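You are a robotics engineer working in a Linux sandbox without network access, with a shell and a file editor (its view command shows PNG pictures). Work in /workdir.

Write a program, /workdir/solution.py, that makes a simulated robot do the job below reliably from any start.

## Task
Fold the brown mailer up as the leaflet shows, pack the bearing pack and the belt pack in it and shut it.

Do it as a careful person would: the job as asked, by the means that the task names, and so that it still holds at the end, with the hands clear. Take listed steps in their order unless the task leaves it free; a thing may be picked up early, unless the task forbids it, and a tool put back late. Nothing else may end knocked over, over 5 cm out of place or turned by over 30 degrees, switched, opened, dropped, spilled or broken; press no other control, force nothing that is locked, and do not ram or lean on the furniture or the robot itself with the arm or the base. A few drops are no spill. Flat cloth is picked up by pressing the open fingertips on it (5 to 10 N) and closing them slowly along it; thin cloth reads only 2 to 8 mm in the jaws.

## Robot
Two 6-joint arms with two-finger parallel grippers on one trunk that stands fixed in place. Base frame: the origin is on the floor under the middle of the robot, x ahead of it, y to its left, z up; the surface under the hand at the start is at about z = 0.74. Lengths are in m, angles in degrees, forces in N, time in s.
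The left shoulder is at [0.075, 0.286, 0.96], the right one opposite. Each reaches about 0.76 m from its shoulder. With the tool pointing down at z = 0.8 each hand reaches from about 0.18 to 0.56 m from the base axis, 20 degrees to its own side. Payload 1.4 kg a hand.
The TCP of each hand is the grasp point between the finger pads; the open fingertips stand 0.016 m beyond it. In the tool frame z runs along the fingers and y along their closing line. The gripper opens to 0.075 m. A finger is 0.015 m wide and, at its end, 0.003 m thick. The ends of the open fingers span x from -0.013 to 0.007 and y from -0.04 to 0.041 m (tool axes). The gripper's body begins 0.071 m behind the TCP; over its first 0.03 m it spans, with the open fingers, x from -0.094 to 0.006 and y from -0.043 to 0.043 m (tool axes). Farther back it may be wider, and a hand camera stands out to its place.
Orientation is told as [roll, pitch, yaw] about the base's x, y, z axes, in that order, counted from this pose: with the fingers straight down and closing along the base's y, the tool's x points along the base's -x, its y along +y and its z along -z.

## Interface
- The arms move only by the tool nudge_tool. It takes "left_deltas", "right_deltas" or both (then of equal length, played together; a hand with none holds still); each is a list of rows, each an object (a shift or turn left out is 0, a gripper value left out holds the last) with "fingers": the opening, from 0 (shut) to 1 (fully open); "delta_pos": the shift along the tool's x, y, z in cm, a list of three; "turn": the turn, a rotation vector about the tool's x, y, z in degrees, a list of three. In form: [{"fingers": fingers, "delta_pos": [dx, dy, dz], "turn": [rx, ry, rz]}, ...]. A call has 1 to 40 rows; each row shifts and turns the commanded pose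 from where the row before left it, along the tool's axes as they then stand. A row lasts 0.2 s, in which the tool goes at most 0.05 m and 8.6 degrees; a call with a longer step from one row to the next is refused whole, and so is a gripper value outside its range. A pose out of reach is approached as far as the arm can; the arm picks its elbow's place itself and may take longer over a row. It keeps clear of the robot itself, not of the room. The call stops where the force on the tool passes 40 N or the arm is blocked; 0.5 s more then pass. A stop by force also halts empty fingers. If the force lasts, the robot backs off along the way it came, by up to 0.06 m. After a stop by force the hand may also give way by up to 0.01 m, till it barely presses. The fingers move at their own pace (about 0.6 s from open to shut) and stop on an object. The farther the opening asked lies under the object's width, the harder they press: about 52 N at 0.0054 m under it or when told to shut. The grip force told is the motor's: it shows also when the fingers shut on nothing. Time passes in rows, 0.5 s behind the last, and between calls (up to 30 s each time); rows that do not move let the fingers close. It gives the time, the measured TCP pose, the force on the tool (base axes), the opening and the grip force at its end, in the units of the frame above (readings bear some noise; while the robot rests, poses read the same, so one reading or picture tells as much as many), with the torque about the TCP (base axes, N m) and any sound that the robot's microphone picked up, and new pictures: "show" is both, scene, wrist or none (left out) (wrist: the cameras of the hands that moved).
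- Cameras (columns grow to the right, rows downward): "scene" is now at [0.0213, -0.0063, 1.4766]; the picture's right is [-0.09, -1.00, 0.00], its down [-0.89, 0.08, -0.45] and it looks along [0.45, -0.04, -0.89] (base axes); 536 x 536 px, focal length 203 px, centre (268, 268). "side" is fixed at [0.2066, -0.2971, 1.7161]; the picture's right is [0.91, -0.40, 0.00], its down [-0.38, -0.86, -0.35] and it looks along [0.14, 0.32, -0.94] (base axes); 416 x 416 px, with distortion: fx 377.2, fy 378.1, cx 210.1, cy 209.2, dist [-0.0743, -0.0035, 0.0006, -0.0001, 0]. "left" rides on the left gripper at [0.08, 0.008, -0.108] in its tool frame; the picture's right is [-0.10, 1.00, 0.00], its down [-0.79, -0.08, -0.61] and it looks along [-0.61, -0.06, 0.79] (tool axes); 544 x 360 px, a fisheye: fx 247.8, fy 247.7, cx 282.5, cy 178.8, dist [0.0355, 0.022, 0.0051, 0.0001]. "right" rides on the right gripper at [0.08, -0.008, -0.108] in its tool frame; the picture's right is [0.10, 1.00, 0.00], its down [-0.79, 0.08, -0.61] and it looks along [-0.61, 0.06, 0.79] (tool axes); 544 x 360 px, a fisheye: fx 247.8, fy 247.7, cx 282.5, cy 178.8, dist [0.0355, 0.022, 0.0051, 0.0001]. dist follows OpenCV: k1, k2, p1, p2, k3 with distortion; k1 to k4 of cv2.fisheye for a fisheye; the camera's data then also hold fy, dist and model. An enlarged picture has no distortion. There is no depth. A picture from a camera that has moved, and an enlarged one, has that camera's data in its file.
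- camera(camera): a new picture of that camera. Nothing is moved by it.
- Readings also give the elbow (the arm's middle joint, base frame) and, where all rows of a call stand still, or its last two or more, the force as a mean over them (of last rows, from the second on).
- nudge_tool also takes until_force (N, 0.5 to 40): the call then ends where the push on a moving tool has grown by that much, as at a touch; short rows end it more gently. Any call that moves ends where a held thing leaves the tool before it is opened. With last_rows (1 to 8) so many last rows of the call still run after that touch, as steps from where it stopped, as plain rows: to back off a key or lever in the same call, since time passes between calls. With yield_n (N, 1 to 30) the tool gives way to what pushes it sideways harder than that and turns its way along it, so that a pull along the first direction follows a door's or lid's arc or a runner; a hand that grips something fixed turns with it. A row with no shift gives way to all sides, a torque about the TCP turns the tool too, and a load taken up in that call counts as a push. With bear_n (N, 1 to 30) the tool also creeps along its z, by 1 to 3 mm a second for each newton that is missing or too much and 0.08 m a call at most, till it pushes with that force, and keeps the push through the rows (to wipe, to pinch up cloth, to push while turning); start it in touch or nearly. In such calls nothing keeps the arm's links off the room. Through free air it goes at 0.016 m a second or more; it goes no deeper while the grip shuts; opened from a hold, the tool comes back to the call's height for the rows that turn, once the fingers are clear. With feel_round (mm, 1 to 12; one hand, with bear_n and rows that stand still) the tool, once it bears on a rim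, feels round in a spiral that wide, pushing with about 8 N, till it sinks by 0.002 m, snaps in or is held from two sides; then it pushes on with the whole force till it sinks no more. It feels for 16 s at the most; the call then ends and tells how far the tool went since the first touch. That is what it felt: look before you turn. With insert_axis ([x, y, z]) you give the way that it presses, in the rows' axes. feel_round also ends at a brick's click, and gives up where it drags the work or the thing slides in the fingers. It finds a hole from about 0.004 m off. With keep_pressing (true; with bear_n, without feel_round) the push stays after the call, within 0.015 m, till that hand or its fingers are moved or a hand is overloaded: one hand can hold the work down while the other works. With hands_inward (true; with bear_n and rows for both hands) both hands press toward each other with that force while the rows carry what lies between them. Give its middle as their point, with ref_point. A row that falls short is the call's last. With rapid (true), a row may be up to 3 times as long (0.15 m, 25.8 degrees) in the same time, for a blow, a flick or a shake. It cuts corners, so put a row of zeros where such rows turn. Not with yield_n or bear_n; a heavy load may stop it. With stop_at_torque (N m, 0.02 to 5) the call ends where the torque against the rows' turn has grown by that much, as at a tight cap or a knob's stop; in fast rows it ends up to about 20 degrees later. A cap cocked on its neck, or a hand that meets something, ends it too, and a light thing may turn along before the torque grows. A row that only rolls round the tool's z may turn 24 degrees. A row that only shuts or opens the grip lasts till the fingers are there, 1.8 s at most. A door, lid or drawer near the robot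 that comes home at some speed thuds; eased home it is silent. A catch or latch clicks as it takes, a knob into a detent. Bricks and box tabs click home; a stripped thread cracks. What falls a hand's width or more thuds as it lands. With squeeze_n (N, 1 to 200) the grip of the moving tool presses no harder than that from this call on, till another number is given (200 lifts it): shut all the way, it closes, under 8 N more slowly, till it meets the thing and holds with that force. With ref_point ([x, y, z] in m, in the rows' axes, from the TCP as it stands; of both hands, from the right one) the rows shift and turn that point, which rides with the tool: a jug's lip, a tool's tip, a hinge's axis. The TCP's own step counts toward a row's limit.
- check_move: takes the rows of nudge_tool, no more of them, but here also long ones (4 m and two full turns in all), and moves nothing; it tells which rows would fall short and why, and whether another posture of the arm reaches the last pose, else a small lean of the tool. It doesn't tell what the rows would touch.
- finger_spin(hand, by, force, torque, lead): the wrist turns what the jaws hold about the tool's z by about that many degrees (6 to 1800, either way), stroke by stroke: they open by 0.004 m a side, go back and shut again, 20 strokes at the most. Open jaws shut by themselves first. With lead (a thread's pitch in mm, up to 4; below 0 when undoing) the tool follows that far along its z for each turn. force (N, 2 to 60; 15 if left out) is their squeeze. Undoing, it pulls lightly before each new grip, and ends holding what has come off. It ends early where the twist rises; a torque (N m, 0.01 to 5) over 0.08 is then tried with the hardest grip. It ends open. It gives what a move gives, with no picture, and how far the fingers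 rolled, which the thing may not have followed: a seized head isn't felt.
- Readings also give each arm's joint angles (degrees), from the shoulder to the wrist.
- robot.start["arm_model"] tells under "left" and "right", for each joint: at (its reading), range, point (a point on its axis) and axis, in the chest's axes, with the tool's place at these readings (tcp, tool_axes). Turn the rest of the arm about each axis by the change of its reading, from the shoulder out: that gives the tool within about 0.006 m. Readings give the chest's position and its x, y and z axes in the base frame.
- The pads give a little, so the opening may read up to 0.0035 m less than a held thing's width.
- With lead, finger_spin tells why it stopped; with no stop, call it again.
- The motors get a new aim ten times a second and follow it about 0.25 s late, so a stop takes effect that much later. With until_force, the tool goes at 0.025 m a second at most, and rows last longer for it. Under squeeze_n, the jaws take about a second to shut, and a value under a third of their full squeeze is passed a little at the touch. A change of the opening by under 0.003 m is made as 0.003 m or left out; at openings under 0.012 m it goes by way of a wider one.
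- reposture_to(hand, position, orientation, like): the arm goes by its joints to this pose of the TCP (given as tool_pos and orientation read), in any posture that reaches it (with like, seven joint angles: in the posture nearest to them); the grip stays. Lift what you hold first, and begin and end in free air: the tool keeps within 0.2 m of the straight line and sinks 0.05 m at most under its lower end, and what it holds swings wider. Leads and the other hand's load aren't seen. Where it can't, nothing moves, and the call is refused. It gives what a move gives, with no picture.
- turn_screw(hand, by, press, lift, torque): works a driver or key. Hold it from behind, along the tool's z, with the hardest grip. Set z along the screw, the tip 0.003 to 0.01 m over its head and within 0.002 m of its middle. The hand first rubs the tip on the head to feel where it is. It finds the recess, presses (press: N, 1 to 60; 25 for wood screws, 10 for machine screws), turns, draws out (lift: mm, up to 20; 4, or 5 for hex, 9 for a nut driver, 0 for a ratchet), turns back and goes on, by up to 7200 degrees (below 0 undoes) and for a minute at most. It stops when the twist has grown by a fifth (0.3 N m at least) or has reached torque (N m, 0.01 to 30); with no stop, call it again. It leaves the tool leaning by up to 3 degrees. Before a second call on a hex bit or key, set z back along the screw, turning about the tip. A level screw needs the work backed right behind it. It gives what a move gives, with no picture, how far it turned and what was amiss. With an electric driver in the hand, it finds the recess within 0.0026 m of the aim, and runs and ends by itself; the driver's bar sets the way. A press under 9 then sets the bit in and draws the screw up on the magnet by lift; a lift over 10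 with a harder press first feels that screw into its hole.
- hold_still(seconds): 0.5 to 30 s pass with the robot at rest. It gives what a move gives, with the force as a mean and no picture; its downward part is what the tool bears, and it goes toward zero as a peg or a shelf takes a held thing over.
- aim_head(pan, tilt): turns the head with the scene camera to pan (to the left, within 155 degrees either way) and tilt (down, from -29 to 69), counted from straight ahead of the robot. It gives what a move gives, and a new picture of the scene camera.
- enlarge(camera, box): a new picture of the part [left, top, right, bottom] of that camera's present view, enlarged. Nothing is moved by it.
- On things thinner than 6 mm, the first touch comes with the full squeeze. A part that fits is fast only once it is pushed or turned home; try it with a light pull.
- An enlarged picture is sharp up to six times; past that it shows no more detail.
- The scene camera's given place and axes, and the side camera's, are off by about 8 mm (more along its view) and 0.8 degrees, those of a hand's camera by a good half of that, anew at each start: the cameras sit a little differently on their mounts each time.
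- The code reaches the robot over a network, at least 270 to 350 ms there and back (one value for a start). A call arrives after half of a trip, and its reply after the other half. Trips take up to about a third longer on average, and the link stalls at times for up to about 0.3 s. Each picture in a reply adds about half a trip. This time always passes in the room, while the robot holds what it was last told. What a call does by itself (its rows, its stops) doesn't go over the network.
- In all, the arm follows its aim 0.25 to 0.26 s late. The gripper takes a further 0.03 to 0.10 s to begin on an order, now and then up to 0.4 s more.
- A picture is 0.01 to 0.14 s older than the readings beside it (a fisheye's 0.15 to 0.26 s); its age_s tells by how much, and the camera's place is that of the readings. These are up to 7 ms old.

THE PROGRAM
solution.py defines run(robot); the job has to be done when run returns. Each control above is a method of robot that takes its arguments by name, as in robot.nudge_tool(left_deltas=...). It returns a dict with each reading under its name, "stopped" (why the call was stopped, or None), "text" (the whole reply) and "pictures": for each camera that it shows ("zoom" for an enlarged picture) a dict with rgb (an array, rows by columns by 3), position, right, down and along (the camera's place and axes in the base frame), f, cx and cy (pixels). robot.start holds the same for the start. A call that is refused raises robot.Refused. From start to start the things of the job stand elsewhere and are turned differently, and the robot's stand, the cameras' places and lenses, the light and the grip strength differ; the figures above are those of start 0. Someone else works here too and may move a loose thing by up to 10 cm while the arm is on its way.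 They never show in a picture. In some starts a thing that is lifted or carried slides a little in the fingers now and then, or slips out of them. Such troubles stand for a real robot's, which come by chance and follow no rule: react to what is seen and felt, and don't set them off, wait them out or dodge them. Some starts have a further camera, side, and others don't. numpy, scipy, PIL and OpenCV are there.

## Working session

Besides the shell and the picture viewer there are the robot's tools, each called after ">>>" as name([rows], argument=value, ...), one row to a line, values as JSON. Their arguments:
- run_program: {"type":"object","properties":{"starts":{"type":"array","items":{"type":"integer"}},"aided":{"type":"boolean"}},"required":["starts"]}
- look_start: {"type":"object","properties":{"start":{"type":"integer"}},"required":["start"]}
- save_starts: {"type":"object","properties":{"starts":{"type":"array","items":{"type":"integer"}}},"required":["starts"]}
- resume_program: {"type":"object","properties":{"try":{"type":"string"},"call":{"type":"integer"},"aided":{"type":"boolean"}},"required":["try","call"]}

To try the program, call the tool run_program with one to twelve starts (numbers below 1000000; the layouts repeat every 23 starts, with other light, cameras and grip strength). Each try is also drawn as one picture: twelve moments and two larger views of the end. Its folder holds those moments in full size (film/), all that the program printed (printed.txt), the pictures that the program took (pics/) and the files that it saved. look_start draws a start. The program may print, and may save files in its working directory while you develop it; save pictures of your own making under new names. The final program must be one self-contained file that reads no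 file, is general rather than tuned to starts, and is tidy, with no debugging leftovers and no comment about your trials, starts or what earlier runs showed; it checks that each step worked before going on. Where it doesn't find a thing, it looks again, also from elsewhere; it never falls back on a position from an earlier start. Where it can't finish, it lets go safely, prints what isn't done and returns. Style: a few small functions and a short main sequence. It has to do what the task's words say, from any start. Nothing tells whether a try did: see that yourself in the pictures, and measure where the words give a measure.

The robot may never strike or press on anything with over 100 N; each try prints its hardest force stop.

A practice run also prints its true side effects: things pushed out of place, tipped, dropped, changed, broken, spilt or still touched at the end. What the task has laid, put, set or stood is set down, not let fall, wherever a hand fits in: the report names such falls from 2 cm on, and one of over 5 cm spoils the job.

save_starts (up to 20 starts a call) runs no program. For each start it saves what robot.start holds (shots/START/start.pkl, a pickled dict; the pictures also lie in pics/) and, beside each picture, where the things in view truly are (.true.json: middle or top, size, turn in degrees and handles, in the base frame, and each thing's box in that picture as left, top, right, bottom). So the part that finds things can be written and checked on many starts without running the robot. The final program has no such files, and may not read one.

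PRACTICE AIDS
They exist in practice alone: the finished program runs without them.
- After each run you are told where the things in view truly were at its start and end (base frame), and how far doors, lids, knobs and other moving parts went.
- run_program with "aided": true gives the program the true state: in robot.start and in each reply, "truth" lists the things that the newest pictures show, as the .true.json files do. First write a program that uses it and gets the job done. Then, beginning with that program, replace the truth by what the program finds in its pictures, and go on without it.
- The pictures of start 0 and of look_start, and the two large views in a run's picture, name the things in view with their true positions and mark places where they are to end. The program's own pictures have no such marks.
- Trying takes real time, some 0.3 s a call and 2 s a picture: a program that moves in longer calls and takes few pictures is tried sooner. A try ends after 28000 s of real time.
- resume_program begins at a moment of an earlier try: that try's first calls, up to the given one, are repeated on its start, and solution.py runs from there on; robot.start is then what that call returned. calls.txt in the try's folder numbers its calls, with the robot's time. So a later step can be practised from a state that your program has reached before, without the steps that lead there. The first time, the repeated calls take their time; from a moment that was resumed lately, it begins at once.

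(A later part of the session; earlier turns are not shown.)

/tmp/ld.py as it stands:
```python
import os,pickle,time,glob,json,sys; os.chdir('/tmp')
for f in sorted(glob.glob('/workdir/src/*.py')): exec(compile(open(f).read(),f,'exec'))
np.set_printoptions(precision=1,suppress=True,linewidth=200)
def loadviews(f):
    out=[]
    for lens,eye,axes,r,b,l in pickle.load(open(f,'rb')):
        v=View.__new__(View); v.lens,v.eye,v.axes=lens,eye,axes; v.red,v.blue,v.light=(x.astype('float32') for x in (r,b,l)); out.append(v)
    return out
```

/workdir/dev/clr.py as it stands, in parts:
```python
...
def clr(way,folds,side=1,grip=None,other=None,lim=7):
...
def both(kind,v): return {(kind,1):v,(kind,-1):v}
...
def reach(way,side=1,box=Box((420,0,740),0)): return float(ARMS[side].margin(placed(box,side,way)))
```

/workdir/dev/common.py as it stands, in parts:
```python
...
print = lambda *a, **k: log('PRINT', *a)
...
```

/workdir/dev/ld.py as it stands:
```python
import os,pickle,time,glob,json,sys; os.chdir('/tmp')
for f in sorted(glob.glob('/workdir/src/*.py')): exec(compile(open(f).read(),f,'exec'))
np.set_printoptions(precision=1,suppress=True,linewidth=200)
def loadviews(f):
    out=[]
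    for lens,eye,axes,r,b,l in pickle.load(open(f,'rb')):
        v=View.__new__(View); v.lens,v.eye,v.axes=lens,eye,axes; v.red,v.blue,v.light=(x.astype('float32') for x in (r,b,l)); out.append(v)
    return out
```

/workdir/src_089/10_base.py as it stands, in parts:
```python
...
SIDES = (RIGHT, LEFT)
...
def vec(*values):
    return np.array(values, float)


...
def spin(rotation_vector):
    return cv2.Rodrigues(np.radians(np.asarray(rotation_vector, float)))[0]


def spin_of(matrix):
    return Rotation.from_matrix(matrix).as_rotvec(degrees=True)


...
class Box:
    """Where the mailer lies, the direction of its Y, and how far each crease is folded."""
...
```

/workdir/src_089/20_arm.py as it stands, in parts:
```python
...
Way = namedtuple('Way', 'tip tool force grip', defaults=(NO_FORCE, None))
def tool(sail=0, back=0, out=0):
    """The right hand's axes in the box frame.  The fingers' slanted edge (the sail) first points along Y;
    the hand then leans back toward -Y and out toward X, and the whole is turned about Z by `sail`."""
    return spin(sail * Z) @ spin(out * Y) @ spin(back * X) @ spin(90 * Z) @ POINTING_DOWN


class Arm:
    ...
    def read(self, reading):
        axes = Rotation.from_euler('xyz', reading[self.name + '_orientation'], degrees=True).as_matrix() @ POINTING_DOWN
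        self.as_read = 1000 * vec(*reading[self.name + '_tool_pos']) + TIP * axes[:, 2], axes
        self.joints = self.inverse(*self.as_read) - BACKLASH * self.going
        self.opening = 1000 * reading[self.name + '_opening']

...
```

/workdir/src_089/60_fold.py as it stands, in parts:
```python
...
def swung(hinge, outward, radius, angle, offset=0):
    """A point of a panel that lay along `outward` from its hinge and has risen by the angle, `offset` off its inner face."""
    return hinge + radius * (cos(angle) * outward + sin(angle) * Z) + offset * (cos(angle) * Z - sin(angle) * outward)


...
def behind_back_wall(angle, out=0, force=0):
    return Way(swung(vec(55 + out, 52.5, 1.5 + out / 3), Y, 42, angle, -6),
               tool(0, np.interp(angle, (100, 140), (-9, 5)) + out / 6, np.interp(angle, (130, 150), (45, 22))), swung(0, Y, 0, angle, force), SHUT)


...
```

```bash
cd /workdir; cat > /tmp/c.py <<'E'
exec(open('/workdir/dev/clr.py').read())
def lerp(a,b,s): return Way(a.tip+(b.tip-a.tip)*s, a.tool@spin(spin_of(a.tool.T@b.tool)*s), grip=0)
for back,lid in ((72,-2),(66,-4),(80,0)):
    F={'back':back,'lid':lid,'front':90,**both('back ear',80),**both('front ear',85),('outer',1):33}
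    a,b=behind_back_wall(50,110),behind_back_wall(50)
    print(back,lid,[ (round(s,1),clr(lerp(a,b,s),F,lim=12)) for s in np.linspace(0,1,9)])
def bbw(angle,out=0,lean=0):
    return Way(swung(vec(55 + out, 52.5, 1.5 + out / 3), Y, 42, angle, -6), tool(0, np.interp(angle, (100, 140), (-9, 5)) + out / 6+lean, np.interp(angle, (130, 150), (45, 22))),grip=0)
box=Box((395,-5,740),0)
for w in (bbw(50,110),bbw(50,110,-18),bbw(30,110,-18),bbw(30,100,-25),bbw(30,0,-10),bbw(50)):
    print(w.tip, [round(reach(w,s,box)) for s in SIDES], [round(reach(w,s,Box((430,-5,740),0))) for s in SIDES])
E
python3 /tmp/c.py; sed -n '/checkpoint pre11/,/243. TRUE\|242. TRUE/p' runs/089_start35/log.txt | cut -c1-110; grep -B6 -A3 "not in the hand" runs/089_start26/log.txt | cut -c1-150; grep -B8 "PRINT lift a side" runs/089_start28/log.txt | cut -c1-150
```

```text
72 -2 [(np.float64(0.0), ''), (np.float64(0.1), ''), (np.float64(0.2), ''), (np.float64(0.4), ''), (np.float64(0.5), 'finger-wingR 11, sail-wingR 11'), (np.float64(0.6), 'finger-wingR 5, sail-wingR 1, base-wingR 4'), (np.float64(0.8), 'tip-back 10, finger-back 11, tip-backER 11, finger-backER 11, finger-wingR 2, sail-wingR -1, base-wingR -1'), (np.float64(0.9), 'tip-back 11, finger-back 10, base-lid 12, finger-backER 11, finger-wingR 5, sail-wingR -1, base-wingR -1'), (np.float64(1.0), 'finger-back 11, finger-lid 9, sail-lid 10, base-lid -1, finger-wingR 8, sail-wingR 2, base-wingR -1, cam-wingR 8')]
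66 -4 [(np.float64(0.0), ''), (np.float64(0.1), ''), (np.float64(0.2), ''), (np.float64(0.4), ''), (np.float64(0.5), 'finger-wingR 7, sail-wingR 8'), (np.float64(0.6), 'tip-back 11, tip-backER 10, tip-wingR 12, finger-wingR 1, sail-wingR -1, base-wingR 8'), (np.float64(0.8), 'tip-back 5, finger-back 7, tip-backER 5, finger-backER 7, tip-wingR 9, finger-wingR -1, sail-wingR -1, base-wingR -1'), (np.float64(0.9), 'tip-back 6, finger-back 4, tip-lid 10, finger-lid 7, base-lid 10, tip-backER 10, finger-backER 6, tip-wingR 12, finger-wingR -1, sail-wingR -1, base-wingR -1, wrist-wingR 7'), (np.float64(1.0), 'tip-back 8, finger-back 5, finger-lid 3, sail-lid 6, base-lid -1, base-tuck 11, finger-backER 9, finger-wingR -0, sail-wingR -1, base-wingR -1, wrist-wingR 5')]
80 0 [(np.float64(0.0), ''), (np.float64(0.1), ''), (np.float64(0.2), ''), (np.float64(0.4), ''), (np.float64(0.5), ''), (np.float64(0.6), 'sail-wingR 11, base-wingR 4'), (np.float64(0.8), 'sail-wingR 11, base-wingR 6'), (np.float64(0.9), 'base-wingR 10'), (np.float64(1.0), 'cam-wingR 10')]
[165.   84.1  66.5] [38, 38] [26, 27]
[165.   84.1  66.5] [9, 9] [-4, -3]
[165.   91.9  54. ] [7, 7] [-3, -2]
[155.   91.9  50.6] [-11, -10] [-11, -10]
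[55.  91.9 17.3] [-1, -1] [-1, -1]
[55.  84.1 29.8] [10, 10] [-1, -1]
== checkpoint pre11_222 call 222 t 623
223 628s r aim [ 50. -60.  94.] err [ 1.1 -2.3 -2.3] F [ 2. -0.  4.] o 47.5 
224 631s r aim [ 38. -52.  34.] err [ 5.1 -2.6 -0.6] F [ 4. -4.  3.] o 2.5 g 51
225 633s r aim [ 38. -52.  34.] err [ 7.  -3.7 -3. ] F [ 1. -0. 15.] o 2.5 g 51
226 636s l aim [-225.  -18.  115.] err [-3.  -2.  -2.4] F [ 2. -5.  0.] o 0.0 
  [227] TRUE [0.386, -0.017, 0.741] -4.0 tilt 0 back=88
  seen [388.  -17.1 742.8] -4.0 lid=0 back=90 outerL=33 rimL=-15 innerL=18
228 646s l aim [-73. -13.  28.] err [ 0.8 -5.4 -0.5] F [-4. -5.  4.] o 38.9 
228 646s r aim [ 39. -50.  34.] err [ 3.9  1.1 -0.9] F [ 2. -4.  2.] o 2.5 g 51
  [229] TRUE [0.389, -0.014, 0.742] -3.0 tilt 0 backEL=89 frontEL=89 innerL=38 outerL=89 rimL=98
230 647s l aim [-75. -10.  29.] err [-1.8 -6.1 -2.8] F [-6. -6.  3.] o 29.2 
231 650s l aim [-84. -12.  36.] err [-3.7 -2.3 -4.3] F [ 4.  3. -4.] o 13.7 g 15
232 652s l aim [-84.  -8.  22.] err [-1.8 -6.8  2.7] F [ 0. -5. 15.] o 13.3 g 14
233 654s l aim [-77.  -8.  22.] err [-1.  -2.7  0.2] F [-5. -4.  2.] o 25.9 
  !! 234 stopped in row 5 (left hand): the held thing left the tool; the commanded pose is now the measured on
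234 656s l aim [-85. -12.  36.] err [-6.5 -2.3 -6.6] F [ 0.  0. -0.] o 10.4 g 4
235 659s l aim [-85.  -8.  22.] err [-5.6 -8.4 -6. ] F [ 2. -1.  9.] o 10.8 g 5
236 660s l aim [-77.  -8.  22.] err [-3.1 -2.9 -0.3] F [-5. -4.  2.] o 25.9 
237 662s l aim [-85. -12.  36.] err [-9.6 -2.3 -6.8] F [ 7.  5. -5.] o 8.6 g 30
238 664s l aim [-85.  -8.  22.] err [-7.3 -6.8 -1.6] F [ 1. -5. 16.] o 8.6 g 31
239 666s l aim [-77.  -8.  22.] err [-5.2 -4.5 -3.5] F [-5. -4.  2.] o 25.6 
240 668s l aim [-72. -22. 100.] err [-3.3  0.1 -0.1] F [-1.  2. -4.] o 35.6 
241 671s l aim [-225.  -18.  115.] err [-2.3 -2.8 -0.7] F [ 3. -6. -1.] o 0.0 
  [242] TRUE [0.385, -0.009, 0.742] -2.0 tilt 1 back=88 frontEL=87 rimL=54
  [41] TRUE back=-0
  pick bearing pack -1 0 [467.1 292.4]
43 88s l aim [-337. -155.   70.] err [ 1.4 -2.1 -4. ] F [ 5. -7. -0.] o 75.0 
  [44] TRUE 
45 91s l aim [-337. -156.    3.] err [ 1.9 -1.3  0.4] F [-0.  2.  3.] o 75.0 
46 93s l aim [-337. -156.    3.] err [0.6 0.1 0.4] F [-1.  1.  2.] o 0.0 
PRINT make room: the bearing pack is not in the hand
  [50] TRUE back=-0
  seen [403.7 -72.6 742.5] -34.5 
  goal [351.6 -32.9 742.5] -39 4
165 472s l aim [-50. -62.  94.] err [-2.5 -3.2  0.2] F [-4. -3.  1.] o 48.3 
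166 475s l aim [-38. -54.  34.] err [-4.8  0.8  2. ] F [-4. -4.  3.] o 2.6 g 58
167 477s l aim [-38. -54.  34.] err [-2.8 -0.1  2.5] F [-2. -3.  3.] o 2.6 g 59
  [168] TRUE [0.397, -0.056, 0.743] 1.0 tilt 1 back=72 front=88 backEL=79
  seen [382.2 -61.9 742.1] 0.3 
169 480s r aim [245. -20.  40.] err [-1.1 -2.4 -3.2] F [-4. -4.  1.] o 0.0 
170 481s l aim [-43. -55.  66.] err [-1.3  1.3  2. ] F [-0.  0. -4.] o 2.6 g 59
  !! 171 stopped in row 5 (right hand): the force on the tool passed its limit at 40 N (the readings are from after the stop); the commanded pose is n
PRINT lift a side flap: a move was cut short: stopped in row 5 (right hand): the force on the tool passed its limit at 40 N (the readings are from aft
```

```bash
cd /workdir; for f in runs/0{79,81}_start*/log.txt runs/089_start{28,35}/log.txt; do grep -B3 "click" $f | grep -v "^--" | grep -E "aim|click" | sed -E 's/\[.heard: //' | cut -c1-100 | sed "s|^|${f:5:11} |"; done | head -70
```

```text
081_start1/   !! 201 None click, click']
081_start6/   !! 192 None click, click']
081_start6/   !! 224 None click, click']
089_start28 202 566s r aim [84. -8. 22.] err [  4.1 -11.3  -5.7] F [-2.  0.  7.] o 13.0 
089_start28 203 568s r aim [77. -8. 22.] err [ 3.4 -4.4 -0.3] F [ 5. -4.  2.] o 26.2 
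089_start28 204 570s r aim [ 85. -12.  36.] err [ 5.6 -3.2 -4.7] F [-5.  5. -3.] o 9.9 
089_start28   !! 205 None click, click']
089_start28 234 648s l aim [-84.  -8.  22.] err [-1.2 -5.1  0.2] F [ 2. -3. 10.] o 12.0 g 5
089_start28 235 650s l aim [-77.  -8.  22.] err [ 0.9 -0.8  0.6] F [-6. -3.  1.] o 25.9 
089_start28 236 652s l aim [-85. -12.  36.] err [-8.8 -0.1 -6.7] F [ 7.  3. -4.] o 9.1 g 6
089_start28   !! 237 None click, click']
089_start35 200 571s r aim [85. -8. 22.] err [  6.  -11.7 -10.5] F [-2. -1.  7.] o 10.4 g 4
089_start35 201 572s r aim [77. -8. 22.] err [ 3.8 -0.5 -0. ] F [ 6. -3.  2.] o 25.6 
089_start35 202 574s r aim [ 85. -12.  36.] err [11.  -3.1 -6.9] F [-5.  6. -5.] o 9.4 g 8
089_start35   !! 203 None click, click']
089_start35 249 690s l aim [-84.  -8.  22.] err [-1.3 -6.8 -4.5] F [ 2. -1.  8.] o 12.6 g 4
089_start35 250 691s l aim [-77.  -8.  22.] err [-3.4  0.5  0.9] F [-5. -3.  2.] o 25.6 
089_start35 251 693s l aim [-85. -12.  36.] err [-5.9 -2.8 -4.4] F [ 6.  4. -3.] o 9.7 
089_start35   !! 252 None click, click']
```

```bash
cd /workdir; ls; ls dev; wc -l src/*; cat dev/common.py; cat dev/f.py; cat dev/hook.py
```

```text
dev
pics
runs
shots
solution.py
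src
src_079
src_081
src_089
start0
a.py
clr.py
common.py
e1.py
e2.py
e3.py
e4.py
f.py
g.sh
hook.py
kin.py
l.sh
ld.py
ld2.py
lib0.py
lib1.py
mk.py
model.py
pic.py
pk.py
plan.py
probe.py
sheet.py
sub.py
tb.py
vis.py
win.py
x.py
  181 src/10_base.py
  164 src/20_arm.py
  268 src/30_vision.py
  221 src/40_cell.py
  130 src/45_table.py
  106 src/47_plan.py
   58 src/50_setup.py
  111 src/60_fold.py
  151 src/62_sides.py
  138 src/65_lid.py
  180 src/70_packs.py
   68 src/80_jobs.py
 1776 total
def J(cell, s):
    a = cell.arms[s]; p, ax = a.command
    log('     q-aim', a.joints - a.solve(a.aim), 'told-q', a.inverse(p + TIP * ax[:, 2], ax) - a.joints, 'lag', a.going * a.lag(a.joints))
_best_place = best_place
def best_place(cell, jobs):
    goal, count = _best_place(cell, jobs); log('  goal', goal.origin, f'{wrap(goal.heading):.0f}', count); return goal, count
_drag = drag
def drag(cell, side, path):
    global VERBOSE
    v, VERBOSE = VERBOSE, False; log('  drag', side, np.round(path[0]), np.round(path[-1])); _drag(cell, side, path); VERBOSE = v
_bring = bring_within_reach
def bring_within_reach(cell, jobs):
    m = _bring(cell, jobs); log('--', jobs[0].name, m.work.__name__, m.side, f'{best_method(cell, jobs[0].methods)[1]:.0f}')
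    if jobs[0] in JOBS: save(cell, f'pre{len(JOBS) - len(jobs)}_{cell.robot.n}')
    return m
def do(cell, first, last=None):
    for i in range(first, (last or first) + 1):
        ok = JOBS[i].do(cell, JOBS[i:]); save(cell, f'j{i}')
        if not ok and hasattr(cell.robot.r, 'nudge_tool'): raise Failed('not done: ' + JOBS[i].name)
PEEK = set()
_hmove = Hand.move
def hmove(self, *ways, **kw):
    import sys
    name = sys._getframe(1).f_code.co_name; n = SPLIT.get(name, 99)
    for i in range(0, len(ways), n):
        _hmove(self, *ways[i:i + n], **kw)
        if name in PEEK or name in SPLIT: shot(self.cell, *PEEK_AT)
SPLIT = {}
Hand.move = hmove
PEEK_AT = ((0, 20, 40), 230)
def is_packed(cell, name):
    view, pack = cell.look(cell.box.origin, 150), PACKS[name]
    points = cell.box.point([(x, y, CARD + PACK_HEIGHT) for x in range(-76, 77, 2) for y in range(-48, 49, 2)])
    share = 4 * pack.is_its_colour(*view.sample(view.project(points))).sum() / (pack.length * pack.width); log(f'  {name} share {share:.2f}')
    return share > 0.15
print = lambda *a, **k: log('PRINT', *a)
def full(cell, first=None, last=99):
    import traceback
    try:
        if first is None:
            get_ready(cell); log('  ready', cell.box.origin, f'{cell.box.heading:.0f} edge {cell.table.edge:.0f} inward {np.degrees(np.angle(cell.table.inward)):.0f} end {cell.table.end:.0f}', {k: (v.origin[:2].round(), round(v.heading)) for k, v in cell.packs.items()}, 'sightings', len(cell.sightings)); save(cell, 'cal')
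        for i in range(first or 0, min(last + 1, len(JOBS))):
            persist(cell, JOBS[i:]); save(cell, f'j{i}')
        log('ALL DONE', cell.robot.n, f'{cell.robot.t:.0f}s')
    except Exception:
        log('STOPPED', traceback.format_exc()[-900:]); save(cell, 'stop')
    shot(cell, *PEEK_AT)
_pick = pick_up
def pick_up(cell, name, side, lean): log('  pick', name, side, lean, cell.packs[name].origin[:2]); _pick(cell, name, side, lean)
_carry = carry_toward
def carry_toward(cell, goal): log('  carry'); _carry(cell, goal)
_wall = draw_from_wall
def draw_from_wall(hand): log('  wall'); _wall(hand)
_pbw = push_back_wall
def push_back_wall(hand, over, force=0):
    if isinstance(hand, Hand): log('  push back wall', over)
    _pbw(hand, over, force)
SPLIT['lift_front_wall'] = 6; PEEK |= {'fold_back_wall', 'shut_lid', 'roll_flat_flap', 'roll_curled_flap'}
def run(robot): full(begin(robot))
# ================================================================ dev harness
import pickle, base64, time
np.set_printoptions(precision=1, suppress=True, linewidth=220)
LOG = open('log.txt', 'w')
def log(*a): LOG.write(" ".join(map(str, a)) + "\n"); LOG.flush()
SHORT = {'front wall': 'front', 'back wall': 'back', 'tuck flap': 'tuck', 'lid': 'lid'}
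for _s, _n in ((1, 'right'), (-1, 'left')):
    SHORT.update({f'{_n} {a}': (b, _s) for a, b in (('front ear', 'front ear'), ('back ear', 'back ear'), ('lid wing', 'wing'), ('outer wall', 'outer'), ('wall top', 'rim'), ('inner wall', 'inner'))})
def nm(k): return k if isinstance(k, str) else k[0].replace(' ear', 'E') + 'RL'[k[1] < 0]
class Spy:
    def __init__(s, robot, n=0): s.r = robot; s.start = robot.start; s.Refused = robot.Refused; s.n = n; s.folds = {}; s.things = {}; s.cell = None; s.t = 0; s.pics = []; s.shown = {}
    def __getattr__(s, k):
        def call(**kw):
            if s.t > CAP and k != 'enlarge': raise TimeoutError('cap')
            r = getattr(s.r, k)(**kw); s.n += 1; s.t = r.get('t', s.t)
            ex = [l for l in r['text'].split('\n') if re.search('sound|short|heard|click|thud|slip|left the', l)]
            if ex or r['stopped']: log('  !!', s.n, r['stopped'], ex)
            t = r.get('truth')
            if t and r.get('pictures'):
                now = {}
                for e in (t['things'] if isinstance(t, dict) else t):
                    n = e['name'].replace('brown mailer ', ''); s.things[n] = e
                    if n in SHORT: now[SHORT[n]] = e['now']
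                was = dict(s.shown); s.shown.update({k: v for k, v in now.items() if abs(v - was.get(k, 0)) > 0.9}); s.folds.update(now); m = s.things.get('brown mailer')
                if m: log(f'  [{s.n}] TRUE', *(pose if (pose := (m['centre'], m['yaw'] + 90, 'tilt', m['tilt'])) != s.__dict__.get('pose') and not setattr(s, 'pose', pose) else ()), ' '.join(f'{nm(k)}={v:.0f}' for k, v in sorted(now.items(), key=str) if abs(v - was.get(k, 0)) > 0.9 or k in ("back",)))
                s.pics.append((s.n, dict(s.folds), now, copy.deepcopy({k: v for k, v in s.things.items() if k not in SHORT})))
            return r
        return call
_play = Cell.play
def play(self, steps, **kw):
    _play(self, steps, **kw)
    if VERBOSE:
        for side in steps:
            if self.arms[side].aim.tip[2] > 925 and self.arms[side].aim.tip[0] < 230: continue
            a = self.arms[side]; b = self.box or Box((0, 0, 740), 90); t = a.pose()[0]
            log(f'{self.robot.n} {self.robot.t:.0f}s {a.name[0]} aim', b.local(a.aim.tip).round(0), 'err', (t - a.aim.tip) @ b.axes, 'F', (vec(*self.reading[a.name + '_force']) @ b.axes).round(0), f'o {a.opening:.1f}', f'g {self.reading[a.name + "_grasp_force"]:.0f}' * (a.opening > 1 and self.reading[a.name + "_grasp_force"] > 3))
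Cell.play = play
VERBOSE = True; CAP = 1350
def cheat(cell): cell.box = cell.box.changed(folds={k: v for k, v in cell.robot.folds.items() if abs(v) > 2.5})
def plain(o):
    if isinstance(o, Way): return ('Way', tuple(o))
    if isinstance(o, Box): return ('Box', o.origin, o.heading, o.folds)
    if isinstance(o, dict): return ('dict', {k: plain(v) for k, v in o.items()})
    return ('raw', o)
def unplain(o): return Way(*o[1]) if o[0] == 'Way' else Box(*o[1:]) if o[0] == 'Box' else {k: unplain(v) for k, v in o[1].items()} if o[0] == 'dict' else o[1]
def save(cell, name):
    st = dict(n=cell.robot.n, arms={s: {k: plain(v) for k, v in a.__dict__.items()} for s, a in cell.arms.items()}, head=(cell.head.lens, cell.head.told),
              cell={k: plain(v) for k, v in cell.__dict__.items() if k not in ('robot', 'reading', 'arms', 'head', 'sightings', 'table')},
              table=cell.table and cell.table.__dict__, folds=cell.robot.folds)
    pickle.dump(st, open(f'ck_{name}.pkl', 'wb')); pickle.dump(cell.robot.pics, open('truths.pkl', 'wb')); log(f'== checkpoint {name} call {cell.robot.n} t {cell.robot.t:.0f}')
def begin(robot):
    if STATE is None: return Cell(Spy(robot))
    import zlib
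    st = pickle.loads(zlib.decompress(base64.b64decode(STATE))); cell = Cell.__new__(Cell); cell.robot = Spy(robot, st['n']); cell.robot.folds = st['folds']; cell.reading = robot.start; cell.sightings = []; cell.sounds = []
    cell.arms = {s: Arm(s) for s in SIDES}
    for s in SIDES: cell.arms[s].__dict__.update({k: unplain(v) for k, v in st['arms'][s].items()})
    cell.__dict__.update({k: unplain(v) for k, v in st['cell'].items()})
    cell.box.folds = {k: v for k, v in cell.box.folds.items() if abs(v) > 2.5 or k == 'lid'}; cell.box.heading = wrap(cell.box.heading)
    cell.head = View.__new__(View); cell.head.lens, cell.head.told = st['head']; cell.head.arm = None
    cell.table = None
    if st['table']: cell.table = Table.__new__(Table); cell.table.__dict__.update(st['table'])
    return cell
def shot(cell, at=(0, 20, 40), r=230): return cell.look(cell.box.point(at), r)
_track = Cell.track
def track(self, *names, **kw):
    was = self.box.folds; _track(self, *names, **kw); b = self.box
    log('  seen', b.origin, f'{b.heading:.1f}', ' '.join(f'{nm(k)}={v:.0f}' for k, v in b.folds.items() if k in names or abs(v - was.get(k, 0)) > 4))
Cell.track = track
```

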